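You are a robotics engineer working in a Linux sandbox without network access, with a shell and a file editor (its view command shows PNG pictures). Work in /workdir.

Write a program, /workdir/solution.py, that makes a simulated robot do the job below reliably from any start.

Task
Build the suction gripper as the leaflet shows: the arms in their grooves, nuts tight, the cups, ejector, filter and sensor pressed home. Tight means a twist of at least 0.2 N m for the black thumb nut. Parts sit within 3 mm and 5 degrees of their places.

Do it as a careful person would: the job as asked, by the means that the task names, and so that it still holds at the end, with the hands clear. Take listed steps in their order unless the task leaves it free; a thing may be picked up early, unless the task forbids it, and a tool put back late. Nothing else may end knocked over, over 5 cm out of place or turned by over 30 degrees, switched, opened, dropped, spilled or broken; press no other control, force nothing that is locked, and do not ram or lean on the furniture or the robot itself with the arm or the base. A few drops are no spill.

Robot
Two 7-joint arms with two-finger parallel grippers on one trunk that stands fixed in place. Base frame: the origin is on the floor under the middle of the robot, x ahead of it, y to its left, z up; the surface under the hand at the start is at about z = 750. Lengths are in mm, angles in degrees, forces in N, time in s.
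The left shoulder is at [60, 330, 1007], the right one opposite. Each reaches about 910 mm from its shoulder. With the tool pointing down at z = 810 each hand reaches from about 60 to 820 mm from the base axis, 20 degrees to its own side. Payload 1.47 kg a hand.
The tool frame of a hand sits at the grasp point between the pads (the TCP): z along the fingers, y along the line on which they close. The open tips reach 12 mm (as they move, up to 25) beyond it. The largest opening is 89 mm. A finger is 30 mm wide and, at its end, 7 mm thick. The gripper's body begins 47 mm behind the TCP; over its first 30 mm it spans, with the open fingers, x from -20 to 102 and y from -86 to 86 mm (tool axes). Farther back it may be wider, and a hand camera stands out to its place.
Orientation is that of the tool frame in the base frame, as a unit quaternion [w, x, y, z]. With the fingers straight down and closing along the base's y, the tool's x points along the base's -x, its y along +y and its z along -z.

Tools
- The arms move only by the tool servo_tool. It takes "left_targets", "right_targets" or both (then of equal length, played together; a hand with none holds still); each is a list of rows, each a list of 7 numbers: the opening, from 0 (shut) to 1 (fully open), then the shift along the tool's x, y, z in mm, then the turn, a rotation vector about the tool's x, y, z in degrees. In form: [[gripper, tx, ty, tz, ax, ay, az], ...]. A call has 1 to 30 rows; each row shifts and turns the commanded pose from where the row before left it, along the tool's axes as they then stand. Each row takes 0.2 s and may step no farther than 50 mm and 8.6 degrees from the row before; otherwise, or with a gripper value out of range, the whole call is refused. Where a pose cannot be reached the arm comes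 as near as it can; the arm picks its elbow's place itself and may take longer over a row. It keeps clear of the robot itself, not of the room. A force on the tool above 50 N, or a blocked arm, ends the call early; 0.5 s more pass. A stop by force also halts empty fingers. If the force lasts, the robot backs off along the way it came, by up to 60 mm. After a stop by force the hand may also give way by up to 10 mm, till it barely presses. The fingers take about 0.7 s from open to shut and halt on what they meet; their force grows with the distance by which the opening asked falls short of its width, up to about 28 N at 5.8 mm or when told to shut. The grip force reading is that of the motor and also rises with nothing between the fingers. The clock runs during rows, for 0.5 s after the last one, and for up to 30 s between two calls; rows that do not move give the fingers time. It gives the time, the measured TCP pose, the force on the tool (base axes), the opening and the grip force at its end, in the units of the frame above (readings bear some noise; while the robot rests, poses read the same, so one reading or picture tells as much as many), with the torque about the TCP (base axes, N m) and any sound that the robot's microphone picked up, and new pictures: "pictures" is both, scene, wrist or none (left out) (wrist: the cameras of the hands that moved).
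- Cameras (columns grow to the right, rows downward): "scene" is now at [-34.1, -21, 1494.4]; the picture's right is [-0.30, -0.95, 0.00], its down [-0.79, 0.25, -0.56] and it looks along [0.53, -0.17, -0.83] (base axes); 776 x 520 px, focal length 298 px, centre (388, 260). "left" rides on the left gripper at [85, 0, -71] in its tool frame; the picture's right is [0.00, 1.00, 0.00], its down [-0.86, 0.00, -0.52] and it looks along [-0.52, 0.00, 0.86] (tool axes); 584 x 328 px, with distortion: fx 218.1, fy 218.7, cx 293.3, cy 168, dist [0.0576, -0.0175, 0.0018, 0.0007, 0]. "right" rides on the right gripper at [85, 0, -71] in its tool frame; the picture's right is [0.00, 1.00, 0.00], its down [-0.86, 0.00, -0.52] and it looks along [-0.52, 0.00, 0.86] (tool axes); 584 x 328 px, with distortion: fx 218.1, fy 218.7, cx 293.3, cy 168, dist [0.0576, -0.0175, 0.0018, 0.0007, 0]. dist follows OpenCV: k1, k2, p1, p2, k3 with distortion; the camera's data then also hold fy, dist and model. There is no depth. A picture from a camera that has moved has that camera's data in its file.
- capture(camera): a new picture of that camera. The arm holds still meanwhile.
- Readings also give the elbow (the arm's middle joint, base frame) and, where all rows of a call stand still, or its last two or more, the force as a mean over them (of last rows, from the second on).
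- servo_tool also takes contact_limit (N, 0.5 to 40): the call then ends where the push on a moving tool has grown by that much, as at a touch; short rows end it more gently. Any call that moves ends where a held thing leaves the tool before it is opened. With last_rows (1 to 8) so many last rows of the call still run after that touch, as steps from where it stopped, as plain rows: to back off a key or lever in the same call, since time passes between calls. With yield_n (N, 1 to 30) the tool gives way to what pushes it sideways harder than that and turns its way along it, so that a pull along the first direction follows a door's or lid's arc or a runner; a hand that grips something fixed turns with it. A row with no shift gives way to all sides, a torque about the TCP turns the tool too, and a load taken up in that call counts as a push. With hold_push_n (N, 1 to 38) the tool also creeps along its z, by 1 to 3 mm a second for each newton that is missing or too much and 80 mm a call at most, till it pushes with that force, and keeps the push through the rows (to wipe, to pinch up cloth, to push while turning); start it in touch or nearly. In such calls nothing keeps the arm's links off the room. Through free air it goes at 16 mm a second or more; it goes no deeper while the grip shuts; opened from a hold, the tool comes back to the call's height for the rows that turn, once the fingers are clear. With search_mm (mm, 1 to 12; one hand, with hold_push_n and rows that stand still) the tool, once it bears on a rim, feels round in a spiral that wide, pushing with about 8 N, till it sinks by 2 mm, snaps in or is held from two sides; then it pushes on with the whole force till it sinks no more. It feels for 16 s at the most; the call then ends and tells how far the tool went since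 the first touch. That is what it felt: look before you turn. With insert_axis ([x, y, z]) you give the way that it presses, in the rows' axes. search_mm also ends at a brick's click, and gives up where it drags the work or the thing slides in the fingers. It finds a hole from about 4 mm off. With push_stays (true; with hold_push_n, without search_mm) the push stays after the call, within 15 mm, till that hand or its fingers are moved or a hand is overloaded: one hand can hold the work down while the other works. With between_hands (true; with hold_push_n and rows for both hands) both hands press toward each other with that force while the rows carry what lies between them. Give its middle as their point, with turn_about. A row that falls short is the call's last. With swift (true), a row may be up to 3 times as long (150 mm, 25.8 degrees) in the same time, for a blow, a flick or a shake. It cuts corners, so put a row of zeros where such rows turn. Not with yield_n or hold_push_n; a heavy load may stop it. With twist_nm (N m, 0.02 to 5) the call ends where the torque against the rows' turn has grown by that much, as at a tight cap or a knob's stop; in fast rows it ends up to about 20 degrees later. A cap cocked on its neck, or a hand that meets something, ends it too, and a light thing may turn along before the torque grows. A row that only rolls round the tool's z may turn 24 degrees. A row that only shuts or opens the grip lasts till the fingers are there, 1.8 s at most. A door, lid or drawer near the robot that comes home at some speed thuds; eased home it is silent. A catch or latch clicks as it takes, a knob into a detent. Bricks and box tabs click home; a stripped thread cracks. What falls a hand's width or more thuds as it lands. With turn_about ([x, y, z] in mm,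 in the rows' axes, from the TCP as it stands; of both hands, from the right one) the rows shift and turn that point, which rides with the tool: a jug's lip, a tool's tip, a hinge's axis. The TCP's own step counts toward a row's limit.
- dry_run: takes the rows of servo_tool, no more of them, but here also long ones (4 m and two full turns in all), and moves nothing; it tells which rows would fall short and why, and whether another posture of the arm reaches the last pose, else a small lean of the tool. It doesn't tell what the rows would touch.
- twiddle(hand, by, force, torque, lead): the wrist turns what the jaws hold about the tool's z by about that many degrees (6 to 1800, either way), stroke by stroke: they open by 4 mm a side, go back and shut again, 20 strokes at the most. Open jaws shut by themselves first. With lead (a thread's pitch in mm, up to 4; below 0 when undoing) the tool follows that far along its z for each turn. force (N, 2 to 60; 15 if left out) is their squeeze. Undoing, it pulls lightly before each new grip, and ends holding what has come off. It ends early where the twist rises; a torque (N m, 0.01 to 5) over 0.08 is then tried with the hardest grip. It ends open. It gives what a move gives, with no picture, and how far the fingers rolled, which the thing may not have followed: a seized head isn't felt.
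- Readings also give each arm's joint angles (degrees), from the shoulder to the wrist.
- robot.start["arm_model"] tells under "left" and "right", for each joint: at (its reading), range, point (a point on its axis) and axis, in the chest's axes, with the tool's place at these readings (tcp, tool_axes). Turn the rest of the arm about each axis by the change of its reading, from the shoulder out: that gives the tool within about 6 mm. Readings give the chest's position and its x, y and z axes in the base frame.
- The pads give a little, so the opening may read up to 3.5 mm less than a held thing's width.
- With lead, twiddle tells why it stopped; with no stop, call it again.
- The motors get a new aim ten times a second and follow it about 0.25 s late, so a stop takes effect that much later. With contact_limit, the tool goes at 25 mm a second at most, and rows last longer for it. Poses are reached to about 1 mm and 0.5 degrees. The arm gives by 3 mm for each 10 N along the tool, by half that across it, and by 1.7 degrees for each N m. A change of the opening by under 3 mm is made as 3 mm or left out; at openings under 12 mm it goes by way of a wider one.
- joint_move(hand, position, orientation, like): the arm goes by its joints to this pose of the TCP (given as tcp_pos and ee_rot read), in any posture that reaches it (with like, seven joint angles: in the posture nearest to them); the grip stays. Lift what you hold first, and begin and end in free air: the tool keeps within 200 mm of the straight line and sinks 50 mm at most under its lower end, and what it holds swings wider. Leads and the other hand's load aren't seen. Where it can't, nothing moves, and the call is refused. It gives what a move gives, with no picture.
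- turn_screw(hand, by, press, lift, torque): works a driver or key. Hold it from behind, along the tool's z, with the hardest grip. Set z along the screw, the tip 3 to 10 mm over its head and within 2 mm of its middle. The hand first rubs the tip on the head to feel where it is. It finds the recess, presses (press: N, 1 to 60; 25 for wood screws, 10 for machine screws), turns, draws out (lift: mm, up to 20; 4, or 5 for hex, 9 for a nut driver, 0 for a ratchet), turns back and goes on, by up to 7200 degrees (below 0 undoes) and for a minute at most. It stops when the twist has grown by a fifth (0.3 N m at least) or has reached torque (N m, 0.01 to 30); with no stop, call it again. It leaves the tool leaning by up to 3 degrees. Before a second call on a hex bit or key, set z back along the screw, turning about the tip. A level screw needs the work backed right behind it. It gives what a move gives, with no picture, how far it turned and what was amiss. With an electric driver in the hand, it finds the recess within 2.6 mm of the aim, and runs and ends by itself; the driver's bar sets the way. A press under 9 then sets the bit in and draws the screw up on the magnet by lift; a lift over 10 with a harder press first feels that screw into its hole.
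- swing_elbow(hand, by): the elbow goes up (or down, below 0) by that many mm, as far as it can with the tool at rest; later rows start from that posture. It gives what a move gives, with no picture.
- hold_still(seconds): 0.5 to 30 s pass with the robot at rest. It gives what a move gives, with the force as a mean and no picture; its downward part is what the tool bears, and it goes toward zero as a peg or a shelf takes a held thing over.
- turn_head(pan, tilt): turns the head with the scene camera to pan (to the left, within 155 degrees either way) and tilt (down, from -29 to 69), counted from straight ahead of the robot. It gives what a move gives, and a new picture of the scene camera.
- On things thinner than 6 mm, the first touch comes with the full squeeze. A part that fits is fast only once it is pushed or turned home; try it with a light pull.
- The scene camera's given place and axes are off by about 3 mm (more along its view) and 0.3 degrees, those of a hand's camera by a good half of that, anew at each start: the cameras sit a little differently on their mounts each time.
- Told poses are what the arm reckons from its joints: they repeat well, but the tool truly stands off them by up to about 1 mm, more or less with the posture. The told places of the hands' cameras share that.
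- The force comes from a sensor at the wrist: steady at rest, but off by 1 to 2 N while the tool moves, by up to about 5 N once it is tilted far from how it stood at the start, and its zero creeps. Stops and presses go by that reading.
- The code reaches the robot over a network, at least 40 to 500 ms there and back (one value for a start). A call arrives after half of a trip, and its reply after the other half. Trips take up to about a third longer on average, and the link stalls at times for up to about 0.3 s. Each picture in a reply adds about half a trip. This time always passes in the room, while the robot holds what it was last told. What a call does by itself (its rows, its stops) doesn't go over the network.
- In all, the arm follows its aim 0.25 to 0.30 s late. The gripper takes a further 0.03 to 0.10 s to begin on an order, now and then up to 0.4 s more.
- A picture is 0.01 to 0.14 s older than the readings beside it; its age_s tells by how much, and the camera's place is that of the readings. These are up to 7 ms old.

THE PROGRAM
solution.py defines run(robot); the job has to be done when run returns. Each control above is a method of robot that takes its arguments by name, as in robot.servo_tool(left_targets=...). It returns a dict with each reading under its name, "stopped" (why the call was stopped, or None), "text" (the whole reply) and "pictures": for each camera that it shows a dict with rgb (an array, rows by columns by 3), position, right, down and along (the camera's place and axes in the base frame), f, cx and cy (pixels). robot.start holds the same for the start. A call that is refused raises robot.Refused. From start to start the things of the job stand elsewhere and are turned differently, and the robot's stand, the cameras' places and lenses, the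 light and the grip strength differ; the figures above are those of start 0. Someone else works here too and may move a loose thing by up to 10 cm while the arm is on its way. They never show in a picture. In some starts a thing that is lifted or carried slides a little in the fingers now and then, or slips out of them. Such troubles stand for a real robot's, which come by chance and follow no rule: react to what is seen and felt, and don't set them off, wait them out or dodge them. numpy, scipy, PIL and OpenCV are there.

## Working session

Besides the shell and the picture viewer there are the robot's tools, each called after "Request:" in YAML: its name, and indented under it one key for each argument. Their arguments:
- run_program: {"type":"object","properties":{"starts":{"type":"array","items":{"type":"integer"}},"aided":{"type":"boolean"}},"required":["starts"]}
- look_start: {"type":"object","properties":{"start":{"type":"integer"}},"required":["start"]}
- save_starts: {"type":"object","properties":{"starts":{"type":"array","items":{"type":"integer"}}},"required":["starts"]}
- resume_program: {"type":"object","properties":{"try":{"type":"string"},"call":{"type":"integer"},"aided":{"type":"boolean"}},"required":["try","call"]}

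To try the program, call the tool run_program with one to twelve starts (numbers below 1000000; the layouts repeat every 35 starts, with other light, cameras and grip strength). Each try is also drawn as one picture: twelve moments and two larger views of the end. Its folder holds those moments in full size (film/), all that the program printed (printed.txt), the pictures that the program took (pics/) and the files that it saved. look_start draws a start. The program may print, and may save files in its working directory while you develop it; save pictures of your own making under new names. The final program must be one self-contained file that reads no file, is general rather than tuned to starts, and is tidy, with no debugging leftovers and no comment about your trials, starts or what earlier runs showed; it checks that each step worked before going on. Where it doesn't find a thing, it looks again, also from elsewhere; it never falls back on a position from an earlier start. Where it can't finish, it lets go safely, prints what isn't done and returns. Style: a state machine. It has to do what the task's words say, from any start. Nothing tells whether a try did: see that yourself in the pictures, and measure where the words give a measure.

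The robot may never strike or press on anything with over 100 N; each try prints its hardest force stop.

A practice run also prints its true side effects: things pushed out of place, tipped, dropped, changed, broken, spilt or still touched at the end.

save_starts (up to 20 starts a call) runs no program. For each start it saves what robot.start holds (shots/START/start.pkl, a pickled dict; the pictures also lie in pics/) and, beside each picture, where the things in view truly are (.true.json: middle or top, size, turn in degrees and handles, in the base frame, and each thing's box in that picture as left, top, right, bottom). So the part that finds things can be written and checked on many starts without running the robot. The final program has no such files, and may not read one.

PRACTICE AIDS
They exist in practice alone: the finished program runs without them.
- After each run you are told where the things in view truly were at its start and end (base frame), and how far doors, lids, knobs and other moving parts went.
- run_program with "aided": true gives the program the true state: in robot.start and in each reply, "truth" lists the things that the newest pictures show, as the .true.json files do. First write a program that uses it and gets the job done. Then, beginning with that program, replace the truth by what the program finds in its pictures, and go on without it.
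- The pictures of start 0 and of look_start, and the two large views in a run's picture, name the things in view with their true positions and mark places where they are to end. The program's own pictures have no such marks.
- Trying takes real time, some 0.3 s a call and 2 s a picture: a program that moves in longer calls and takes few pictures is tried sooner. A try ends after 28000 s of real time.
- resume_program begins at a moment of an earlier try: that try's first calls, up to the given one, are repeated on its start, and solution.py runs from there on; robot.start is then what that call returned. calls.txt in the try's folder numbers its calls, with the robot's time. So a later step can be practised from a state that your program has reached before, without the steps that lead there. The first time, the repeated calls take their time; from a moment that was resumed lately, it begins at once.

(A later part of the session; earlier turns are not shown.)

```bash
cd /workdir; cat src/f_plan.py; cat src/z_debug.py
```

```text
# ---------------------------------------------------------------- planning

TIP = 25.0          # how far the fingers reach beyond the TCP when they hold a part
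HOVER = 55.0        # from how far off a grasp is looked at
STOPOVER = 10.0     # the cost of setting a part down for a new grip


def thinned(points, spacing):
    return points[np.unique(np.round(points / spacing), axis=0, return_index=True)[1]]


@functools.lru_cache(maxsize=None)
def gripper_points(width):
    """Points on the fingertips, on the rest of the gripper, and on the wrist."""
    tips = jaws(width).skin(5.5)
    rest = np.r_[jaws(width).skin(12), PALM.skin(16)]
    wrist = grid((-100, -50, 0, 50, 100), (-30, 30), (-200, -250))
    return thinned(tips[tips[:, 2] > -15], 3), thinned(rest[rest[:, 2] < -8], 9), wrist


class Room:
    """What the gripper has to keep clear of: with a margin or, snugly, with hardly any and brushing the cloth."""

    def __init__(self, world, without, more=()):
        self.reliefs = {snug: [world.relief(without, snug).plus(more).widened(by) for by in margins]
                        for snug, margins in ((False, (4, 10, 30)), (True, (2, 6, 26)))}

    def gaps(self, tools, width, snug, least, target=()):
        """How far the gripper is above things at each pose; it isn't worked out in full under least.
        The target counts for the fingertips alone, without a margin round it."""
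        reliefs = [self.reliefs[snug][0].plus(target), *self.reliefs[snug][1:]]
        gaps = np.full(len(tools), np.inf)
        for relief, points, spare in zip(reliefs, gripper_points(round(width)), (0, 3, 20)):
            todo = np.flatnonzero(gaps >= least)
            for batch in np.array_split(todo, len(todo) // 400 + 1):
                gaps[batch] = np.minimum(gaps[batch], relief.gaps(tools[batch](points)).min(-1) - spare)
        return gaps


@dataclass
class Hold:
    """A way for a hand to hold a part at some pose."""
    cost: float
    side: str
    tool: Pose
    grip: Pose              # the tool in the part's frame
    joints: np.ndarray
    opening: float

    @property
    def hover(self):
        return self.tool.shifted(HOVER * way_out(self.tool))


def way_out(tool):
    """The steepest way along which a part slides out from between the pads."""
    return unit(across(Z, tool.rot[..., 1]))


@dataclass
class Grips:
    """Poses of the tool in a part's frame, with their costs."""
    kind: Kind
    tools: Pose
    costs: np.ndarray
    span: float = None      # what the jaws open round, if not the part's width

    def __post_init__(self):
        self.span = self.kind.width if self.span is None else self.span
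        self.shut = self.kind.squashed or self.span

    def spun(self, pose):
        """The poses that look like this one, as the part is alike all round or from both ends."""
        spins = np.arange(0, 360, 180 if self.kind.is_arm else 15)
        if not self.kind.is_arm and 50 < angle(pose.axis, Z) < 130:
            pose = tumbled(self.kind, guess_of(self.kind, pose))
            spins = grid((0, 180), (0, -6, 6, -13, 13, -22, 22, -32, 32)).sum(1)
        return pose @ Pose(spin(2, spins))

    def holds(self, room, pose, least, sides=tuple(SHOULDER), bias=None):
        """For each side, the best hold with each grip on a part at this pose, as one Hold of arrays.
        least is the gap that the fingers should keep over things."""
        tools = Pose.stack([self.spun(pose)[:, None] @ self.tools])
        lean, roll = angle(tools.axis, -Z), abs(90 - angle(tools.rot[..., 1], Z))
        costs = np.where((lean < 61.5) & (roll < 36), (lean / 40) ** 2 + (roll / 15) ** 2, np.inf)
        costs += np.resize(self.costs, len(tools))
        todo = np.flatnonzero(np.isfinite(costs))
        _, samples, groups = np.unique(np.round(np.c_[tools.rot[todo].reshape(-1, 9) * 20, tools.pos[todo] / 50]),
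                                       axis=0, return_index=True, return_inverse=True)
        reach = {side: np.full(len(tools), np.inf) for side in sides}
        for side in sides:
            nearer = tools[todo[samples]].shifted(5 * unit(SHOULDER[side] - pose.pos))
            reach[side][todo] = best_posture(side, nearer, HOVER)[1][groups.ravel()]
        todo = np.flatnonzero(np.isfinite(np.min(list(reach.values()), 0)))
        openings = np.zeros(len(tools))
        tight, openings[todo] = self._tightness(room, pose, tools[todo], least)
        costs[todo] += tight
        found, count = {}, len(self.tools)
        for side in sides:
            own = np.where(np.isfinite(reach[side]), costs, np.inf) + (bias(side, tools) if bias else 0)
            best = (own + reach[side]).reshape(-1, count).argmin(0) * count + np.arange(count)
            joints, total, todo = np.zeros((count, 7)), own[best], np.isfinite(own[best])
            joints[todo], awkward = best_posture(side, tools[best[todo]], HOVER)
            total[todo] += awkward
            found[side] = Hold(total, side, tools[best], self.tools, joints, openings[best])
        return found

    def _tightness(self, room, pose, tools, least):
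        """The cost of how near to things the gripper comes at each pose, and the opening to come with."""
        costs, openings = np.full(len(tools), np.inf), np.zeros(len(tools))
        target, out, floor = [(self.kind.solid, pose)], way_out(tools), least - 1.7
        shut = room.gaps(tools, self.shut, True, floor)
        for more, snug, dearer in (22, False, 0), (11, False, 2.5), (7, True, 7):
            opening = self.span and self.span + more
            todo = np.flatnonzero((shut >= floor) & (costs > dearer))
            gaps = np.minimum(shut[todo], room.gaps(tools[todo], opening, snug, floor, target))
            for off in 15, 45:
                swept = (out[todo, 2] < 0.99) & (gaps >= floor)
                on_way = tools[todo[swept]].shifted(off * out[todo[swept]])
                gaps[swept] = np.minimum(gaps[swept], room.gaps(on_way, opening, snug, floor, target))
            cost = dearer + 0.4 * np.maximum(least + 2.5 - gaps, 0) + 2.5 * np.maximum(least - gaps, 0)
            better = (gaps >= floor) & (cost < costs[todo])
            costs[todo[better]], openings[todo[better]] = cost[better], opening
        return costs, openings


def best_hold(holds, extra=None):
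    """The cheapest of the holds, counting extra for each side and grip; None if there is none."""
    totals = {side: hold.cost + (extra[side] if extra else 0) for side, hold in holds.items()}
    side = min(totals, key=lambda side: totals[side].min())
    hold, i = holds[side], totals[side].argmin()
    if np.isfinite(totals[side][i]):
        return Hold(totals[side][i], side, hold.tool[i], hold.grip[i], hold.joints[i], hold.opening[i])


def pinch(kind, tool):
    """Shuts the pads on a part from a pose in its frame: gives the centred pose and what it costs to carry
    the part so, or None if the pads would have no sure hold."""
    skin = kind.solid.skin(1.5)
    points = tool.inverse()(skin)
    x, y, z = points.T
    inset = np.min([15 - abs(x), TIP - z, z - TIP + 36, FULL_OPENING / 2 - abs(y)], 0)
    crest = (skin[:, 2] <= 14) | (abs(skin[:, 1]) < 0.1) if kind.is_arm else abs(skin[:, 0]) < 0.1
    patches, reaches, depth = [], [], np.inf
    for side in y, -y:
        reaches.append(min(side[inset > -3.5].max(initial=-99), kind.squashed / 2 or 99))
        touching = crest & (inset > 2) & (side > reaches[-1] - (0.4 if kind.is_arm else 1))
        patches.append(points[touching][:, ::2])
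        depth = min(depth, inset[touching].max(initial=0))
    if not depth or sum(reaches) > kind.width + 8 or ((z < -40) & (abs(y) < 60) & (x > -45) & (x < 115)).any():
        return None
    centres = np.array([patch.mean(0) for patch in patches])
    skew = norm(centres[0] - centres[1]) / sum(reaches)
    if not 0 <= skew < 0.5:
        return None
    centre, shift = centres.mean(0), (reaches[0] - reaches[1]) / 2
    extent = min(3.5 * norm(patch.std(0)) for patch in patches)
    lever = norm(tool.inverse()(kind.solid.middle) - vec(centre[0], shift, centre[1]))
    cost = 10 / (2 + extent) + 8 / depth + (lever / 30) ** 2 + (centre[0] / 10) ** 2 + 6 * skew
    return tool @ Pose(pos=shift * Y), cost


def squeezed(kind, pose, width):
    """A part's pose in the tool's frame once the pads have shut to this width: an arm's bar rolls toward lying flat."""
    if not kind.is_arm or abs(pose.rot[1, 0]) > 0.5:
        return pose
    askew = 45 - (np.degrees(np.arctan2(pose.rot[1, 2], pose.rot[1, 1])) + 45) % 90
    rolled = pose @ Pose(pos=7 * Z) @ Pose(spin(0, -askew * np.linspace(0, 1, 20))) @ Pose(pos=-7 * Z)
    return rolled[abs(np.ptp(rolled(kind.solid.corners[0])[..., 1], axis=-1) - width).argmin()]


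def aimed(rots, anchor, places):
    """Tool poses with each rotation that bring the anchor to each of the places (x, depth) on the pads."""
    spots = np.c_[places[:, 0], np.zeros(len(places)), TIP - places[:, 1]]
    return Pose.stack([Pose(rots, anchor)[:, None] @ Pose(pos=-spots)])


@functools.lru_cache(maxsize=None)
def carrying_grips(kind):
    height = kind.tips + 6
    if kind.is_arm:
        lean, roll = grid(np.arange(-45, 46, 15), np.arange(-105, 106, 15)).T
        tools = [aimed(spin(0, roll) @ spin(1, 180 + lean), vec(x, 0, height), grid([0], np.arange(0, 16, 3)))
                 for x in (0, -25, 25, -50, 50)]
        yaw, lean = grid((-90, 90), np.arange(-105, 106, 15)).T
        tools.append(aimed(spin(2, yaw) @ spin(1, 180 + lean), vec(kind.reach, 0, 29),
                           grid(np.arange(-12, 13, 4), np.arange(-3, 16, 2))))
    else:
        places = grid(np.arange(-15, 16, 5), np.arange(-12, 22, 3))
        places[:, 1] += places[:, 0] / 5 % 3
        tools = [aimed(spin(1, 180 + np.arange(-165, 181, 15)), height * Z, places)]
    tools, costs = zip(*filter(None, (pinch(kind, tool) for tool in Pose.stack(tools))))
    return Grips(kind, Pose.stack(tools), np.array(costs))


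def endwise_grips(kind):
    """Grips on both ends of a part that lies."""
    leans, places = np.arange(-60, 61, 15), grid(np.arange(-10, 11, 5), (4, 6, 9))
    rots = np.concatenate([spin(2, leans) @ np.array([sign * Y, sign * Z, X]).T for sign in (1, -1)])
    costs = np.tile((places[:, 0] / 6) ** 2 + 12 / places[:, 1], len(rots))
    return Grips(kind, aimed(rots, kind.solid.middle, places), costs, span=kind.solid.high[2])


def turning_grips():
    """Grips with the tool's axis on a nut's."""
    leans = vec(0, -1.5, 1.5, -3, 3, -5, 5)
    return Grips(NUT, aimed(spin(1, 180 + leans), 13 * Z, grid([0], [8])), leans ** 2)


def seating_grips(kind):
    """Grips on a cup that stands on its nipple."""
    leans = np.arange(-18, 19, 3)
    return Grips(kind, aimed(spin(1, 180 + leans), kind.solid.high[2] * Z, grid([0], [kind.solid.high[2] - kind.tips])),
                 (leans / 6) ** 2)


def pressing_grips(kind):
    """Poses of the shut fingertips a little above a fitting."""
    leans = np.arange(-24, 25, 6)
    return Grips(kind, aimed(spin(1, 180 + leans), kind.solid.high[2] * Z, grid([0], [-9])), (leans / 8) ** 2, span=0)


def mounting_cost(kind, grips):
    """How ill the grips suit putting a part into its slot."""
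    tips = grips(TIP * Z)[..., 2]
    off = grips.inverse()((kind.tips + 6) * Z)
    return ((angle(grips.axis, -Z) / kind.lean) ** 2 + ((90 - angle(grips.rot[..., 1], Z)) / 6) ** 2
            + ((tips - kind.tips) / 6) ** 2 + (off[..., 0] / 12) ** 2 + (off[..., 1] / 6) ** 2)


@dataclass(eq=False)
class Stop:
    """A place to let a part go: a slot, or a free spot where it then comes to rest."""
    pose: Pose
    rest: Pose
    slot: Slot = None
    cost: float = 0.0       # of all that remains to be done from there


class Route:
    """The cheapest way to get a part into a slot, with stops for new grips where they pay; or, if it has to wait,
    to put it aside for that. Further stops are only weighed while the way is dear without them."""

    def __init__(self, world, part, slot, bias):
        self.world, self.part, self.bias = world, part, bias
        self.waits = part.kind is not slot.kind
        self.slot = next(other for other in world.slots if other.kind is part.kind and not other.part)
        self.grips = carrying_grips(part.kind)
        self.room = Room(world, [part])
        self.stops, self.stages, self.leads_on = [], 0, True
        # For each side and grip, the cost from this grasp on, and from a later one on.
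        self.onward, self.later = ({side: np.full(len(self.grips.tools), np.inf) for side in SHOULDER} for _ in range(2))

    def free_spot(self):
        """A place on the bare table before the board with room round it."""
        relief, table = self.world.relief([self.part]), self.world.board.pos[2] - BOARD_THICKNESS
        spots = grid(np.arange(320, 471, 10), np.arange(-350, 351, 10), [table])
        size = norm(self.part.kind.solid.high - self.part.kind.solid.low) / 2
        worth = -0.1 * norm(spots - vec(420, -300 if self.waits else 0, table))
        for over, margin, weight in (1, 15, 4), (BOARD_THICKNESS + 1, 70, 1):
            room = cv2.distanceTransform((relief.heights < table + over).view(np.uint8), cv2.DIST_L2, 5) * Relief.CELL
            worth += weight * np.minimum(room.ravel()[relief.cells(spots)], size + margin)
        return spots[worth.argmax()]

    def rests(self, upright):
        """Yields, for each way to leave the part standing or lying, the stops that end in it."""
        kind, world, spot = self.part.kind, self.world, self.free_spot()

        def resting(yaw, tilt, drop=0):
            pose = tumbled(kind, np.r_[spot, yaw, (0, tilt) if kind.is_arm else (tilt, 0)])
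            return pose.shifted((spot[2] + drop - pose(kind.solid.skin(1.5))[:, 2].min()) * Z)

        if upright and kind in FITTINGS:
            taken = [other.pose.pos for other in world.parts]
            for socket in world.sockets:
                if norm(taken - world.seat(socket).pos).min() > 25:
                    yield [Stop(world.seat(socket), world.seat(socket), socket)]
        elif upright:
            for yaw in (0, 90) if kind.is_arm else (0,):
                yield [Stop(resting(yaw, tilt, abs(tilt) / 8), resting(yaw, 0), cost=(tilt / 15) ** 2)
                       for tilt in ((0, -12, 12, -24, 24) if kind.is_arm else (0,))]
        else:
            tilt = max(rest for rest in kind.rests if rest < 180)
            for yaw in range(0, 360, 45) if kind.is_arm else range(30, 360, 60):
                yield [Stop(resting(yaw, tilt + more), resting(yaw, tilt), cost=abs(more) / 6)
                       for more in ((0, -15) if kind.is_arm else (0, 12))]

    def deepen(self):
        """Weighs the next stops: the slot itself, then standing rests, then lying ones."""
        self.stages += 1
        seat = self.world.seat(self.slot)
        stops = [Stop(seat, seat, self.slot)] if self.stages == 1 else []
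        for group in self.rests(self.stages == 2) if self.stages > 1 else ():
            again = best_hold(self.grips.holds(self.room, group[0].rest, 2.2), self.later)
            for stop in group if again else ():
                stop.cost += STOPOVER + again.cost
                stops.append(stop)
        allowed = self.stages > 1 or not self.waits
        for stop in stops:
            for side, hold in self.placings(stop, self.grips.tools, 1).items():
                self.later[side] = np.minimum(self.later[side], hold.cost)
                if allowed:
                    self.onward[side] = np.minimum(self.onward[side], hold.cost)
        self.stops += stops * allowed

    def placings(self, stop, tools, least, sides=tuple(SHOULDER)):
        kind = self.part.kind
        costs = stop.cost + (mounting_cost(kind, tools) if stop.slot else np.zeros(len(tools)))
        return Grips(kind, tools, costs).holds(self.room, stop.pose, least, sides, self.bias)

    def enough(self, hold):
        return self.stages == 3 or hold and hold.cost < 6 + (STOPOVER + 5) * self.stages

    def pick(self):
        """The best hold on the part as it lies. Failing that, one that only serves to lay it elsewhere, or None."""
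        kind, room = self.part.kind, Room(self.world, [self.part])
        holds = self.grips.holds(room, self.part.pose, 2.2, bias=self.bias)
        while best_hold(holds) and not self.enough(best_hold(holds, self.onward)):
            self.deepen()
        hold = best_hold(holds, self.onward)
        self.leads_on = bool(hold)
        hold = hold or best_hold(holds)
        if not hold and not kind.is_arm:
            hold = best_hold(endwise_grips(kind).holds(room, self.part.pose, 2.2, bias=self.bias))
        return hold

    def place(self, side, grip):
        """The best stop for the part as a hand now holds it, and the hold there; None if there is none."""
        options = []
        while True:
            options += [(stop, best_hold(self.placings(stop, grip[None], 0, [side])))
                        for stop in self.stops[len(options):]]
            best = min((option for option in options if option[1]), key=lambda option: option[1].cost, default=None)
            if self.enough(best and best[1]):
                return best
            self.deepen()


def will_be_shadowed(world, part):
    """Whether the part will be hard to get at once those before it are mounted."""
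    last = max(number for number, slot in enumerate(world.slots) if slot.kind is part.kind)
    ghosts = [(slot.kind.solid, world.seat(slot)) for slot in world.slots[:last] if not slot.part]
    if min((norm(across(pose(solid.skin(5)) - part.middle, Z)).min() for solid, pose in ghosts), default=999) > 110:
        return False
    now, later = (best_hold(carrying_grips(part.kind).holds(Room(world, world.loose(), things), part.pose, 2.2))
                  for things in ([], ghosts))
    return not later or bool(now) and later.cost > now.cost + 5


def lies_on(upper, lower):
    def overhang(one, other):
        points = one.pose(one.kind.solid.skin(3))
        gaps = Relief.level(0).plus([other.thing]).gaps(points)
        return ((gaps > -1) & (gaps < 60)).sum()

    return norm(upper.middle - lower.middle) < 180 and overhang(upper, lower) > max(10, overhang(lower, upper))


def errands(world, slot):
    """Yields the parts that may be taken next toward filling a slot, the most fitting first: those that are to be
    saved from being built over, those that lie on a wanted one, the wanted ones, and their neighbours."""
    loose = sorted(world.loose(), key=lambda part: -part.middle[1])
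    for part in loose:
        part.stays_free = part.stays_free or not will_be_shadowed(world, part)
        if not part.stays_free:
            yield part
    wanted = [part for part in loose if part.kind is slot.kind]
    for part in wanted:
        yield from (other for other in loose if other is not part and lies_on(other, part))
        yield part
    for part in wanted:
        distances = {other: norm(other.pose(other.kind.solid.skin(5)) - part.middle).min() for other in loose}
        yield from (other for other in sorted(loose, key=distances.get) if other not in wanted and distances[other] < 90)


class Pilot:
    """Takes the hands through free air; the idle one waits at its side."""
    LIFTS = grid((0, 60), (0,), (60, 130, 200))

    def __init__(self, world, hands):
        self.world, self.hands = world, hands

    @staticmethod
    def outward(hand):
        return vec(1, 1 if hand.side == 'left' else -1, 1)

    def park(self, hand):
        pose = Pose(spin(2, 180 + 40 * self.outward(hand)[1]) @ DOWN, vec(300, 560, 1080) * self.outward(hand))
        if norm(hand.pose.pos - pose.pos) > 20:
            self.fly(hand, pose, best_posture(hand.side, pose[None])[0][0])

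    def travel(self, hand, goal, like, load=None):
        for other in self.hands.values():
            if other is not hand:
                self.park(other)
        self.fly(hand, goal, like, load)

    def lifted(self, hand, pose, like):
        """Postures with the tool above a pose, some of them drawn toward the shoulder."""
        back = unit(across(SHOULDER[hand.side] - pose.pos, Z))
        return list(postures_near(hand.side, pose.shifted(self.LIFTS[:, :1] * back + self.LIFTS[:, 2:] * Z), like))

    def fly(self, hand, goal, like, load=None):
        """Goes to goal by the cheapest of some ways over postures above its two ends and one high up."""
        end = postures_near(hand.side, goal[None], like)
        if not len(end):
            raise NoWay(f'the {hand.side} hand can not reach its aim')
        home = Pose(spin(2, 180) @ DOWN, vec(400, 220, 1100) * self.outward(hand))
        layers = [[hand.joints], self.lifted(hand, hand.pose, hand.joints), list(best_posture(hand.side, home[None])[0]),
                  self.lifted(hand, goal, end[0]), list(end)]
        relief = self.world.relief([load])
        reliefs = relief.widened(4), relief.widened(24)
        points = thinned(np.vstack(gripper_points(round(hand.width))), 10)
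        if load:
            points = np.r_[points, thinned((hand.pose.inverse() @ load.pose)(load.kind.solid.skin(5)), 7)]
        ways = [(0.0, layers[0])]
        for layer in layers[1:]:
            ways += [min(((cost + self.leg_cost(hand, way[-1], joints, points, reliefs), way + [joints])
                          for cost, way in ways), key=lambda pair: pair[0]) for joints in layer]
        cost, way = ways[-1]
        if not np.isfinite(cost):
            raise NoWay(f'the {hand.side} hand has no free way to its aim')
        for start, end in itertools.pairwise(way):
            for joints in np.linspace(start, end, 6 if self.strays(hand, start, end) else 2)[1:]:
                hand.swing(joints)

    @staticmethod
    def strays(hand, start, end):
        """Whether the tool would swing too wide or too low for a single move by the joints."""
        path = forward(hand.side, np.linspace(start, end, 20))[0].pos
        line = path[-1] - path[0]
        along = np.clip(dot(path - path[0], line) / max(dot(line, line), 1), 0, 1)
        return norm(path - path[0] - along[:, None] * line).max() > 180 or path[:, 2].min() < path[(0, -1), 2].min() - 42

    def leg_cost(self, hand, start, end, points, reliefs):
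        """The cost of a move by the joints: inf if it would touch things."""
        change = abs(end - start).max()
        points = forward(hand.side, np.linspace(start, end, int(min(change, 60)) + 4))[0](points)
        close, wide = (relief.gaps(points).min(-1) for relief in reliefs)
        if close.min() < min(10, close[0] - 1, close[-1] - 1):
            return np.inf
        steps = norm(np.diff(points[:, ::20], axis=0)).max(-1)
        return 1 + 20 * self.strays(hand, start, end) + change / 60 + np.clip(1 - wide[1:] / 30, 0, 1) @ steps / 20

# ======== debugging wrapper (not part of the final program)
import sys,os,pickle,time,builtins,traceback
np.set_printoptions(precision=1,suppress=True,linewidth=200)
OPT=eval(open('/workdir/tmp/opt.txt').read())
_log=open('log.txt','w');_looks=open('looks.pkl','wb');_t0=time.time();JOB=None;NCALL=[0];NLOOK=[0];TRUTH=[None]
def log(*a): builtins.print(*a,file=_log,flush=True)
def print(*a): log('PRINT',*a,traceback.format_exc() if sys.exception() and not isinstance(sys.exception(),Mishap) else '');builtins.print(*a) if 'in place' not in a[0] else 0
KIND_OF={'long silver arm':LONG_ARM,'short black arm':SHORT_ARM,'black thumb nut':NUT,'blue bellows cup':BLUE_CUP,'orange flat cup':ORANGE_CUP,'red ejector':EJECTOR,'white filter':FILTER,'green vacuum sensor':SENSOR}
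_call=Link.call
def _logged(self,name,**k):
    NCALL[0]+=1;t=self.reply['time_s']
    if t>OPT.get('sim_limit',3300) or time.time()-_t0>OPT.get('real_limit',6600): raise TimeoutError('debug limit')
    if name=='twiddle' and OPT.get('notwiddle'): NCALL[0]-=1;return dict(stopped='torque')
    r=_call(self,name,**k)
    if name=='capture': TRUTH[0]=r.get('truth');_logged.pic=r['pictures'][k['camera']];return r
    side=k.get('hand') or ('left' if 'left_targets' in k else 'right');rows=k.get(side+'_targets')
    txt=[l for l in r['text'].split('\n') if not any(l.startswith(p) for p in('left','right','time_s','chest','head','truth','stopped:'))]
    txt=' | '.join(txt).replace('the force on the tool changed by as much as was asked; the commanded pose now lies on the row\'s line, as far along as the tool got','TOUCH').replace('; the commanded pose is now the measured one','')[:200]
    log('  #%d'%NCALL[0],name[:5],side[0],'' if rows is None else 'n%d d%s'%(len(rows),JOB.hands[side].aim.rot@np.sum(rows,0)[1:4]),'T%.1f'%(r['time_s']-t),'p',np.array(r[side+'_tcp_pos']),'F',np.array(r[side+'_force']),'w',r[side+'_grip_width'],txt)
    return r
Link.call=_logged
def _p(p): return None if p is None else (np.array(p.rot),np.array(p.pos))
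def _state(j):
    w=j.world;sl=w.slots+w.sockets
    return dict(board=_p(w.board),body=_p(w.body),leaflet=_p(w.leaflet),parts=[(KINDS.index(p.kind),_p(p.pose),sl.index(p.slot) if p.slot else None) for p in w.parts],
      flags=[(s.fast,s.done) for s in sl],part=w.parts.index(j.part) if j.part in w.parts else None,held=_p(j.held),side=j.hand.side,width=j.hand.width,cams={s:(_p(h.camera),h.tint) for s,h in j.hands.items()},
      slot=sl.index(j.slot) if j.slot else None,stop=sl.index(j.stop.slot) if j.stop and j.stop.slot else None,state=j.now,call=NCALL[0],truth=TRUTH[0])
_look=Job.look
def _look2(self):
    v=_look(self);d=_state(self);pic=dict(_logged.pic);pic['rgb']=cv2.imencode('.png',np.ascontiguousarray(pic['rgb']))[1];d['picture']=pic
    pickle.dump(d,_looks);_looks.flush();log('  #%d look %d'%(NCALL[0],NLOOK[0]));NLOOK[0]+=1;return v
Job.look=_look2
def vs_truth(part,pose=None):
    pose=pose or part.pose;m=pose(part.kind.solid.middle);T=[t for t in TRUTH[0] or [] if KIND_OF.get(t['name']) is part.kind and 'centre' in t]
    s='est %s tilt %.1f yaw %.1f'%(m,angle(pose.axis,Z),guess_of(part.kind,pose)[3])
    if T: t=min(T,key=lambda t:norm(m-t['centre']));s+=' | true err %s tilt %s yaw %s'%(m-t['centre'],t['tilt'],t['yaw'])
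    return s
def _wrap(cls,name,after):
    f=getattr(cls,name)
    def g(self,*a,**k):
        t=time.process_time();r=f(self,*a,**k);s=after(self,r,*a,**k)
        if s: log('     ',name,s,'(%.1fs)'%(time.process_time()-t))
        return r
    setattr(cls,name,g)
def _hold(h): return 'none' if not h else '%s c%.1f lean %.0f alpha %.0f roll %.0f open %.0f at %s'%(h.side,h.cost,angle(h.tool.axis,-Z),angle(h.grip.axis,-Z),90-angle(h.tool.rot[:,1],Z),h.opening,h.tool.pos)
_wrap(World,'trace',lambda w,r,part,*a,**k:'%s q%.1f %s'%(part.kind.name,r[1],vs_truth(part,r[0])))
_wrap(World,'refresh',lambda w,r,part,v:'%s %s %s'%(part.kind.name,r,vs_truth(part)))
_wrap(World,'follow_body',lambda w,r,v:'%s %s yaw %.2f'%(r,w.body.pos,bearing(w.body.rot[:,0])))
_wrap(World,'follow_arm',lambda w,r,s,v:'%s %.1f'%(s.place.pos-s.seat.pos,bearing(s.place.rot[:,0])))
_wrap(World,'detect',lambda w,r,*a:'missing %s'%[(k.name,w.missing(k)) for k in KINDS if w.missing(k)])
_wrap(World,'follow_part',lambda w,r,s,v:'%s %s %.1f'%(s.name,*w.misfit(s)))
_wrap(Route,'pick',lambda s,r:'%s %s -> %s stages %d: %s'%(s.part.kind.name,s.part.middle,s.slot and s.slot.name,s.stages,_hold(r)))
_wrap(Route,'place',lambda s,r,*a:'none' if not r else '%s tilt %.0f %s'%(r[0].slot and r[0].slot.name,angle(r[0].pose.axis,Z),_hold(r[1])))
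_wrap(Job,'line_up',lambda s,r,*a:'off %.2f'%r)
def _named(name):
    f=getattr(Job,name)
    def g(self):
        self.now=name;log('%s  t=%.0f real=%.0f cpu=%.0f call=%d'%(name.upper(),self.link.reply['time_s'],time.time()-_t0,time.process_time(),NCALL[0]))
        if name=='choose': pickle.dump(_state(self),open('state_%d.pkl'%NCALL[0],'wb'))
        if name=='choose' and OPT.get('until') and self.world.slots[OPT['until']-1].done: return self.finish
        r=f(self)
        if name=='verify' and OPT.get('notwiddle') and self.slot.kind is NUT and self.slot.fast: self.slot.done=True
        return r
    setattr(Job,name,g)
for _n in 'survey search choose approach grasp carry set_down lay_down let_go mount insert verify fasten inspect recover finish'.split(): _named(_n)
def _restore(j,d):
    w=j.world;sl=w.slots+w.sockets;w.board,w.body,w.leaflet=[Pose(*d[k]) for k in('board','body','leaflet')];w.lay_out()
    for k,p,s in d['parts']: w.parts.append(Part(KINDS[k],Pose(*p)));w.put(w.parts[-1],Pose(*p),None if s is None else sl[s])
    for s,f in zip(sl,d['flags']): s.fast,s.done=f;s.tried=bool(s.part)
    for s,h in j.hands.items(): h.camera,h.tint=Pose(*d['cams'][s][0]),d['cams'][s][1]
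    j.hand=j.hands[d['side']];j.count['tours']=1
def run(robot):
    global JOB
    JOB=Job(robot);JOB.now='start'
    if OPT.get('resume'):
        _restore(JOB,pickle.load(open(OPT['resume'],'rb')));Job.survey=Job.choose
        for h in JOB.hands.values(): h.opening=h.width
    try: JOB.run()
    except Exception: log(traceback.format_exc());builtins.print(traceback.format_exc()[-600:])
    log('END t=%.0f real=%.0f cpu=%.0f'%(JOB.link.reply['time_s'],time.time()-_t0,time.process_time()))
```

```bash
cd /workdir; cat tmp/lg.sh; for s in 7 10 67; do echo == $s; grep -n "PRINT" runs/017_start$s/log.txt | cut -c1-150; done
```

```text
#!/bin/bash
# lg.sh run from to : compact log
sed -n "$2,$3p" /workdir/runs/$1/log.txt | grep -v "follow_body True\|detect missing \[\]" | sed -e 's/  */ /g; s/\[ /[/g; s/ ([0-9.]*s)//; s/ real=[0-9]* cpu=[0-9]*//; s/stopped in row \([0-9]*\) ([a-z]* hand): /@\1 /; s/servo //' | cut -c1-${4:-210}
== 7
109:PRINT The left arm is in place. 
162:PRINT The right arm is in place. 
216:PRINT The middle arm is in place. 
302:PRINT The left nut is in place. 
318:PRINT the thumb nut is not in the fingers. 
417:PRINT The right nut is in place. 
502:PRINT The middle nut is in place. 
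571:PRINT The far cup of the left arm is in place. 
639:PRINT The near cup of the left arm is in place. 
708:PRINT The far cup of the right arm is in place. 
776:PRINT The near cup of the right arm is in place. 
880:PRINT the orange cup did not go in. 
944:PRINT The far cup of the middle arm is not in its place. 
1032:PRINT The far cup of the middle arm is in place. 
1035:PRINT There is no way to take the orange cup where it lies. 
1064:PRINT There is no way to take the orange cup where it lies. 
1091:PRINT There is no way to take the orange cup where it lies. 
1122:PRINT There is no way to take the orange cup where it lies. 
1151:PRINT There is no way to take the orange cup where it lies. 
1181:PRINT There is no way to take the orange cup where it lies. 
1210:PRINT There is no way to take the orange cup where it lies. 
1239:PRINT There is no way to take the orange cup where it lies. 
1266:PRINT There is no way to take the orange cup where it lies. 
1295:PRINT There is no way to take the orange cup where it lies. 
1299:PRINT Not done: near cup of the middle arm, ejector, filter, sensor. 
== 10
121:PRINT The left arm is in place. 
202:PRINT The right arm is in place. 
257:PRINT The middle arm is in place. 
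340:PRINT The left nut is in place. 
425:PRINT The right nut is in place. 
509:PRINT The middle nut is in place. 
585:PRINT The far cup of the left arm is in place. 
654:PRINT The near cup of the left arm is in place. 
723:PRINT The far cup of the right arm is in place. 
790:PRINT The near cup of the right arm is in place. 
865:PRINT The far cup of the middle arm is in place. 
933:PRINT The near cup of the middle arm is in place. 
1000:PRINT The ejector is in place. 
1018:PRINT The filter is not where it was. 
1063:PRINT The filter is not where it was. 
1125:PRINT the filter met nothing at its place. 
1155:PRINT the filter met nothing at its place. 
1375:PRINT The filter is not where it was. 
1398:PRINT There is no way to take the filter where it lies. 
1513:PRINT The filter is not where it was. 
1586:PRINT Not done: filter, sensor. 
== 67
98:PRINT The left arm is in place. 
158:PRINT the left arm was stopped on its way: stopped (left hand): the held thing left the tool; the commanded pose is now the measured one. 
228:PRINT The right arm is in place. 
305:PRINT the right arm was stopped on its way: stopped (right hand): the held thing left the tool; the commanded pose is now the measured one. 
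331:PRINT There is no way to take the short arm where it lies. 
442:PRINT The short arm is not where it was. 
498:PRINT There is no way to take the short arm where it lies. 
540:PRINT The short arm is not where it was. 
603:PRINT The short arm is not where it was. 
625:PRINT There is no way to take the short arm where it lies. 
660:PRINT There is no way to take the short arm where it lies. 
703:PRINT The short arm is not where it was. 
730:PRINT The short arm is not where it was. 
759:PRINT The short arm is not where it was. 
768:PRINT the body is not where it was. 
776:PRINT Not done: middle arm, left nut, right nut, middle nut, far cup of the left arm, near cup of the left arm, far cup of the right arm, near cup
```

```bash
cd /workdir; tmp/lg.sh 017_start7 777 950 230
```

```text
CHOOSE t=1132 call=442
 pick orange cup [800.4 -356.4 763.1] -> far cup of the middle arm stages 1: right c8.2 lean 15 alpha 15 roll 0 open 58 at [795.6 -357.3 786.9]
APPROACH t=1132 call=442
 #443 joint r T3.1 p [525.4 -157.8 1135.9] F [0.5 -0.5 -0.8] w 88.7 
 #444 joint r T2.1 p [795.3 -357.4 842.1] F [0.8 -1.2 0. ] w 88.7 
 #445 r n1 d[0. 0. 0.] T1.2 p [795.3 -357.5 841.6] F [0.6 -0.8 -0.7] w 57.6 
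 #446 look 102
 refresh orange cup True est [800.2 -355.9 763.1] tilt 0.4 yaw 171.1 | true err [-0.8 0.1 1.1] tilt 0 yaw 25.0
 pick orange cup [800.2 -355.9 763.1] -> far cup of the middle arm stages 1: right c6.2 lean 15 alpha 15 roll 0 open 58 at [795.1 -356.4 786.9]
GRASP t=1139 call=446
 #447 r n1 d[-0.4 0.8 0. ] T1.6 p [794.9 -356.7 842.2] F [0.2 -0.6 -0.9] w 57.6 
 #448 r n9 d[0. -0.1 -45. ] T2.5 p [795.2 -356.4 797.6] F [0.5 -0.8 -0.5] w 57.6 
 #449 r n7 d[0. -0. -10.] T2.0 p [795. -356.3 787.2] F [0.2 -0.8 -0.1] w 57.6 
 #450 r n1 d[0. 0. 0.] T1.3 p [795.1 -356.8 787.7] F [0.1 -1.3 0.8] w 23.9 
 #451 r n5 d[-0. 0. 15.] T1.6 p [795. -356. 801.5] F [0.6 -0.6 -1.1] w 23.9 
 #452 r n9 d[-0. 0.1 40. ] T2.5 p [795.8 -356.3 842. ] F [0.1 -0.8 -0.7] w 23.9 
CARRY t=1150 call=452
 #453 look 103
 trace orange cup q4.1 est [800.6 -356. 816.4] tilt 0.4 yaw 143.8 | true err [-0.4 0. 0.4] tilt 0 yaw 25.0
 place far cup of the middle arm tilt 0 right c3.5 lean 15 alpha 15 roll 0 open 58 at [685.4 -71.6 899.1]
 #454 joint r T2.5 p [686.2 -72.9 1064.6] F [0.4 -1. -0.5] w 23.9 
 #455 joint r T2.0 p [685.3 -70.9 935.5] F [0.5 -1. -0.6] w 23.9 
MOUNT t=1155 call=455
 #456 look 104
 follow_arm [0.5 -0.4 -0. ] -0.2
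 trace orange cup q3.5 est [690.3 -69.9 910.2] tilt 0.4 yaw 148.2 | true err [0.3 -2.9 -0.8] tilt 12 yaw 33.0
 #457 r n4 d[-0. -0.7 -15.7] T1.9 p [685.6 -71.8 919.5] F [0.6 -0.8 -0.1] w 23.9 
 line_up off 0.92
 #458 look 105
 follow_arm [0.2 -0.4 -0. ] -0.1
 trace orange cup q3.4 est [690.3 -71.2 894.7] tilt 0.8 yaw 20.4 | true err [0.3 -3.2 -0.3] tilt 12 yaw 33.0
 #459 r n2 d[-0.9 0.6 -8.2] T1.4 p [684.7 -71.7 911.2] F [0.3 -1. -0.1] w 23.9 
 line_up off 0.88
 #460 look 106
 follow_arm [0.1 -0.3 -0. ] 0.0
 trace orange cup q3.7 est [690. -70.6 886.1] tilt 1.0 yaw 166.3 | true err [0. -2.6 -0.9] tilt 12 yaw 33.0
 #461 r n1 d[0.1 0.4 0.5] T1.2 p [684.4 -70.8 912. ] F [0.9 -1.1 -0.3] w 23.9 
 line_up off 0.87
INSERT t=1159 call=461
 #462 r n8 d[-0. 0. -10.7] T1.6 p [684.7 -70.6 907.9] F [0.4 -0.7 0.1] w 23.9 @5 TOUCH
 #463 r n5 d[-0.8 0.2 -3.2] T1.7 p [684.7 -70.5 907.7] F [0.6 -1.2 3.5] w 23.9 
 #464 r n4 d[-0.6 -0.3 -2.9] T1.4 p [684.8 -70.3 907.6] F [-0.2 -0.7 6.4] w 23.9 
 #465 r n3 d[-0.9 0.4 -2.2] T1.2 p [684.7 -70.1 907.5] F [-0.1 -1.8 8.4] w 23.9 
 #466 r n5 d[0. 0. 12.4] T1.7 p [682.3 -70.6 911.7] F [0.6 -0.5 -0.4] w 23.9 
 #467 r n2 d[3.9 0.1 0. ] T1.0 p [686. -69.7 912.1] F [0.5 -0.2 -0.8] w 23.9 
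 #468 r n8 d[-0. -0. -10.9] T1.7 p [686.8 -70. 907.9] F [0.8 -0.7 0.2] w 23.9 @5 TOUCH
 #469 r n4 d[-0.7 0.1 -3.1] T1.5 p [686.7 -69.9 907.8] F [0.9 -1.3 3.2] w 23.9 
 #470 r n4 d[-0.5 -0.4 -3.1] T1.4 p [686.7 -69.9 907.7] F [0.1 -0.9 6.1] w 23.6 
 #471 r n4 d[-0.8 0.1 -2.4] T1.4 p [686.6 -69.9 907.6] F [1. -1. 8.2] w 23.9 
 #472 r n5 d[0. 0. 12.7] T1.7 p [684.2 -70.5 912. ] F [0.3 -0.8 -0.6] w 23.6 
 #473 r n1 d[-1.2 -0.6 -0. ] T0.8 p [684.3 -70.4 912.1] F [0.3 -0.8 -0.7] w 23.6 
 #474 r n8 d[-0. -0. -10.8] T1.9 p [683.9 -70.8 907.9] F [0.2 -0.5 -0.1] w 23.6 @7 TOUCH
 #475 r n5 d[-1. 0.3 -3.4] T1.6 p [683.7 -70.7 907.7] F [0.1 -1. 2.9] w 23.6 
 #476 r n5 d[-0.9 -0. -3.5] T1.7 p [683.1 -70.6 907.7] F [1.4 -0.4 6.1] w 23.6 
 #477 r n3 d[-0.4 0.3 -2.2] T1.2 p [683. -70.3 907.6] F [-0.4 -1.8 9.5] w 23.9 
 #478 r n5 d[0. 0. 13.1] T1.7 p [681.7 -70.9 911.9] F [0.4 -0.5 -0.5] w 23.6 
 #479 r n2 d[4.2 -1.5 0. ] T1.0 p [685.6 -72.4 912.1] F [0.3 -0.7 -0.8] w 23.6 
 #480 r n8 d[-0. -0. -10.8] T1.7 p [685.6 -72.1 908.1] F [0.3 -0.9 -0.3] w 23.6 @5 TOUCH
 #481 r n5 d[-0.9 -0. -3.6] T1.6 p [685.7 -72. 907.9] F [0.1 -1.6 4.2] w 23.6 
 #482 r n4 d[-0.6 -0.4 -2.4] T1.5 p [685.7 -72.1 907.8] F [-0.3 -1.1 6.3] w 23.6 
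 #483 r n4 d[-0.8 0.1 -2.3] T1.6 p [685.6 -72.1 907.7] F [0.5 -1. 7.9] w 23.6 
 #484 r n5 d[0. 0. 12.2] T1.6 p [683. -72.8 911.2] F [0. -0.9 -0.5] w 23.6 
 #485 r n2 d[1.6 3.1 0. ] T1.1 p [685. -69.6 911.6] F [0.4 -0.8 -0.7] w 23.6 
 #486 r n7 d[-0. -0. -10.4] T1.5 p [685. -69.6 908.1] F [0.2 -0.9 0. ] w 23.6 @5 TOUCH
 #487 r n5 d[-0.9 0. -3.4] T1.7 p [684.8 -69.6 907.9] F [0.4 -1.4 3.2] w 23.6 
 #488 r n5 d[-0.7 -0.4 -3.2] T1.6 p [684.9 -69.2 907.8] F [-0.7 -2. 6.5] w 23.6 
 #489 r n4 d[-0.8 -0.5 -2.3] T1.5 p [684.7 -69.1 907.7] F [0. -1.3 9.2] w 23.6 
 #490 r n5 d[0. 0. 12.7] T1.6 p [682.1 -70.1 911.6] F [0.2 -0.9 -0.8] w 23.6 
 #491 r n2 d[5.8 0.4 0. ] T1.2 p [688.1 -70. 911.5] F [0.4 -0.4 -0.9] w 23.6 
 #492 r n7 d[-0. -0. -10.2] T1.8 p [688.2 -69.9 907.9] F [0.3 -0.6 0.2] w 23.6 @6 TOUCH
 #493 r n5 d[-0.9 0.3 -3.2] T1.6 p [688. -69.7 907.6] F [0.9 -1.2 3.2] w 23.6 
 #494 r n4 d[-0.5 -0.3 -3.1] T1.5 p [688.3 -69.4 907.4] F [0.5 -0.7 6. ] w 23.6 
 #495 r n4 d[-0.7 0.2 -2.4] T1.4 p [687.9 -69.4 907.4] F [1.2 -0.6 7.9] w 23.6 
 #496 r n5 d[0. 0. 12.8] T1.6 p [685. -70.2 910.5] F [0.5 -0.7 -0.7] w 23.6 
 #497 r n2 d[-4.1 -1.8 -0. ] T1.0 p [682. -71.8 911.6] F [0.4 -0.5 -0.6] w 23.6 
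 #498 r n7 d[-0. -0. -10.3] T1.6 p [681.8 -71.4 908. ] F [0.3 -0.6 0.3] w 23.6 @5 TOUCH
 #499 r n4 d[-0.9 0.3 -3.1] T1.4 p [681.3 -71.3 907.6] F [0.4 -1. 3.7] w 23.6 
 #500 r n4 d[-0.7 -0. -2.7] T1.5 p [681. -70.9 907.4] F [-0.1 -1.3 5.9] w 23.6 
 #501 r n4 d[-0.8 -0.2 -2.6] T1.4 p [680.8 -70.8 907.3] F [-0.7 -0.9 8.8] w 23.6 
 #502 r n5 d[0. 0. 12.4] T1.6 p [679.5 -71.4 911.9] F [0.3 -0.2 -0.6] w 23.6 
 #503 r n3 d[7.6 -0.2 0. ] T1.3 p [687. -72. 911.4] F [0.3 -0.5 -0.6] w 23.6 
 #504 r n7 d[-0. -0. -10.2] T1.7 p [687. -72.2 908. ] F [0.3 -0.7 -0.2] w 23.6 @6 TOUCH
 #505 r n5 d[-0.9 0.2 -3.5] T1.6 p [686.3 -71.8 907.7] F [0.3 -1.8 3.2] w 23.6 
 #506 r n5 d[-0.6 -0.7 -3.2] T1.7 p [686.1 -71.7 907.6] F [0.1 -0.6 6. ] w 23.6 
 #507 r n4 d[-0.8 0.4 -2.5] T1.4 p [686.1 -71.6 907.5] F [0.4 -1.1 8.8] w 23.6 
 #508 r n5 d[0. 0. 13.2] T1.6 p [684. -72.2 911.5] F [0.2 -0.9 -0.4] w 23.6 
 #509 r n1 d[-1.9 2.1 -0. ] T0.9 p [682.5 -69.7 911.5] F [0. -0.6 -0.4] w 23.6 
 #510 r n7 d[-0. -0. -10.2] T1.8 p [682.7 -69.4 907.9] F [0.4 -0.6 0.4] w 23.6 @6 TOUCH
 #511 r n4 d[-0.8 0.3 -3. ] T1.5 p [682.5 -69.2 907.6] F [0.5 -0.9 3. ] w 23.6 
 #512 r n5 d[-0.8 -0. -3.3] T1.6 p [680.6 -68.5 902.3] F [-1.2 1.5 1.6] w 23.6 
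 #513 r n8 d[-2.2 2.1 -5.5] T2.2 p [679.3 -68.3 898.9] F [-0.3 0.3 4.1] w 23.6 
 #514 r n8 d[-0.9 0.9 -5.5] T2.5 p [679.2 -68. 898.7] F [-1. -0.5 9.2] w 23.6 
 #515 r n8 d[-1. 0.2 -5.7] T2.2 p [676.8 -66.1 891.4] F [-2.3 0.9 7.7] w 21.3 
 #516 r n8 d[-0.6 0.6 -5.8] T2.3 p [676.8 -65.9 890.9] F [-6.5 -2.7 15.5] w 21.7 
 #517 r n16 d[0.1 1.5 12.4] T3.8 p [676.4 -66.2 891.5] F [0.6 -1. 2.6] w 21.3 
 #518 r n4 d[0.4 0.4 2.5] T1.6 p [676.6 -64.1 893.2] F [0.1 -1.9 1.6] w 21.3 
 #519 r n2 d[0.2 -0.3 1.5] T1.0 p [676.7 -64.4 894.4] F [0.4 -0.7 -0.6] w 21.3 
 #520 r n2 d[0.5 -1.9 0. ] T1.0 p [676.6 -66.8 894.4] F [0.1 -0.8 -0.4] w 21.3 
 #521 r n4 d[-1. 3.9 -0. ] T1.5 p [676.1 -62.7 894.4] F [0. -1. -0.2] w 21.3 
 #522 r n2 d[0.5 -1.9 0. ] T1.0 p [677.1 -65.1 894.3] F [0.5 -0.6 -0.1] w 21.3 
PRINT the orange cup did not go in. 
RECOVER t=1254 call=522
 #523 r n5 d[-0. 0.1 15. ] T1.6 p [676.8 -64.3 909.7] F [0.2 -0.5 -0.4] w 21.3 
 #524 r n8 d[-0. 0.2 40. ] T2.3 p [676.8 -64.1 949.5] F [0.5 -1. -0.7] w 21.3 
CARRY t=1258 call=524
 #525 look 107
 trace orange cup q3.4 est [681.3 -63.2 925. ] tilt 0.2 yaw 55.0 | true err [0.3 -6.2 -1. ] tilt 28 yaw 28.0
 place far cup of the middle arm tilt 0 right c4.8 lean 15 alpha 15 roll 0 open 58 at [688.1 -74.2 898. ]
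 #526 joint r T2.4 p [687.7 -74.2 934.7] F [0.1 -1.1 -0.1] w 21.3 
MOUNT t=1261 call=526
 #527 look 108
 follow_arm [0.3 -0.4 -0.1] -0.1
 trace orange cup q3.9 est [689.9 -70.2 910.3] tilt 0.4 yaw 153.7 | true err [3.9 -4.2 -1.7] tilt 28 yaw 73.0
 #528 r n4 d[0.2 -0.6 -15.9] T1.8 p [687.7 -75.1 918.7] F [0. -0.5 0. ] w 21.3 
 line_up off 0.72
 #529 look 109
 follow_arm [0.3 -0.4 -0.2] -0.0
 trace orange cup q3.9 est [689.7 -70.8 894.3] tilt 0.8 yaw 58.5 | true err [3.7 -3.8 -0.7] tilt 28 yaw 73.0
 #530 r n2 d[-0. 0.1 -8. ] T1.3 p [688.4 -74.7 911.1] F [0.3 -1.1 -0.1] w 21.3 
 line_up off 0.61
 #531 look 110
 follow_arm [0.3 -0.5 -0.2] -0.1
 trace orange cup q4.0 est [690.9 -70.4 886.5] tilt 0.6 yaw -142.3 | true err [3.9 -3.4 -1.5] tilt 28 yaw 73.0
 #532 r n1 d[-0.7 0. -0.2] T1.2 p [687.6 -74.5 910.1] F [0.1 -0.9 0.3] w 21.3 
 line_up off 1.24
 #533 look 111
 follow_arm [0.3 -0.5 -0.3] -0.1
 trace orange cup q4.1 est [689.7 -70.4 885.1] tilt 0.6 yaw 78.8 | true err [4.7 -3.4 -1.9] tilt 28 yaw 73.0
 #534 r n1 d[0.2 -0.4 1.1] T1.2 p [687.6 -74.5 911.8] F [0.4 -0.8 -0.4] w 21.3 
 line_up off 0.41
INSERT t=1266 call=534
 #535 r n8 d[-0. -0. -11.7] T2.4 p [687. -74.3 902.2] F [0. -0.5 -0.1] w 21.3 @8 TOUCH
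 #536 r n7 d[-1.1 0.1 -5.4] T2.0 p [686.6 -74.5 900.7] F [-1.9 0.7 3.9] w 21.3 
 #537 r n8 d[-1.9 1.5 -5.7] T2.3 p [685.1 -72.9 896.2] F [-2.7 -0.3 5.9] w 21.3 
 #538 r n8 d[-1.2 0.1 -5.9] T2.2 p [684.9 -70.9 894.8] F [-3.6 1.2 10.2] w 21.3 
 #539 r n8 d[-1.8 0.5 -6. ] T2.2 p [683.7 -68.6 893.2] F [-4. 2.6 14.7] w 21.3 
 #540 r n8 d[-1.7 0.5 -6. ] T2.3 p [683.9 -67.7 892.6] F [-4.9 1.3 20.5] w 22.0 
 #541 r n9 d[-1.9 -0.8 -6.2] T2.4 p [683.9 -67.3 892.2] F [-4.6 2.5 25.2] w 22.4 
 #542 r n9 d[-2. -0.1 -6.1] T2.5 p [683.5 -67.3 892.2] F [-4.2 2.6 31.1] w 23.2 
 #543 r n8 d[-1.7 -0.1 -6. ] T2.2 p [683.2 -66.3 887.5] F [-0.3 4.4 30.9] w 24.3 
 #544 r n30 d[3.6 4.9 22.9] T6.6 p [684. -66.5 888.1] F [7.1 2.9 7.6] w 22.8 
 #545 r n6 d[0.7 1. 4.6] T1.9 p [684.1 -66.8 888.4] F [6.5 1.5 3.1] w 22.8 
 #546 r n7 d[2.6 0.7 4.3] T2.1 p [684.3 -67.3 888.8] F [3.5 0.2 0.1] w 22.4 
 #547 r n2 d[1.1 0.2 1.1] T1.1 p [684.4 -67.3 889. ] F [1.4 -3.1 0.7] w 22.4 
 #548 r n2 d[1.7 -1. 0. ] T1.8 p [684.9 -66.7 889.1] F [0.2 -0.2 0. ] w 22.0 
 #549 r n4 d[-3.5 2. -0. ] T1.5 p [684.2 -68.2 889.6] F [4.5 -1.9 -1. ] w 22.0 
 #550 r n2 d[1.7 -1. 0. ] T1.0 p [684.4 -68. 889.6] F [2.2 -2.7 -0.3] w 22.0 
 #551 r n1 d[0. 0. 0.] T1.3 p [683.6 -66.3 889.1] F [0. -0.7 -0.1] w 57.6 
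 #552 r n6 d[-0. 0. 15.] T1.8 p [683.6 -66.7 904.1] F [0.1 -0.8 -0.3] w 57.6 
 #553 r n8 d[-0.1 0.1 40. ] T3.0 p [683.5 -65. 942.9] F [-0.3 -0.6 -0.1] w 57.6 
VERIFY t=1309 call=553
 #554 look 112
 #555 joint r T3.7 p [574.2 -83.7 1110.1] F [0.4 -0.9 -0.4] w 57.6 
 #556 joint r T2.3 p [628.8 -58.1 910.3] F [0.3 -1. -0.4] w 57.6 
 #557 r n1 d[0. 0. 0.] T1.0 p [628.6 -57.8 911.5] F [0.1 -0.9 -0.3] w 88.7 
 #558 look 113
 follow_arm [0.3 -0.5 -0.3] -0.1
 trace orange cup q-3.1 est [690.6 -74.2 869. ] tilt 14.4 yaw -82.4 | true err [-28.4 0.8 99. ] tilt 67 yaw -90.0
 follow_part far cup of the middle arm [0.3 -0.2 -3.6] 14.6
PRINT The far cup of the middle arm is not in its place. 
SEARCH t=1316 call=558
 #559 look 114
 #560 joint r T2.9 p [574.1 -83.5 1041.8] F [0.1 -1.1 -0.3] w 88.7 
 #561 joint r T2.0 p [650.2 -78. 933.4] F [0. -1.3 -0.4] w 88.7 
 #562 look 115
```

```bash
cd /workdir; cat tmp/show.py; python tmp/show.py "'017_start7',[103,104,106,107,108,111],zoom=4,size=30,cols=3"
```

```text
exec(open('/workdir/tmp/off.py').read());exec(open('/workdir/tmp/looks.py').read())
eval('show(%s)'%sys.argv[1])
```

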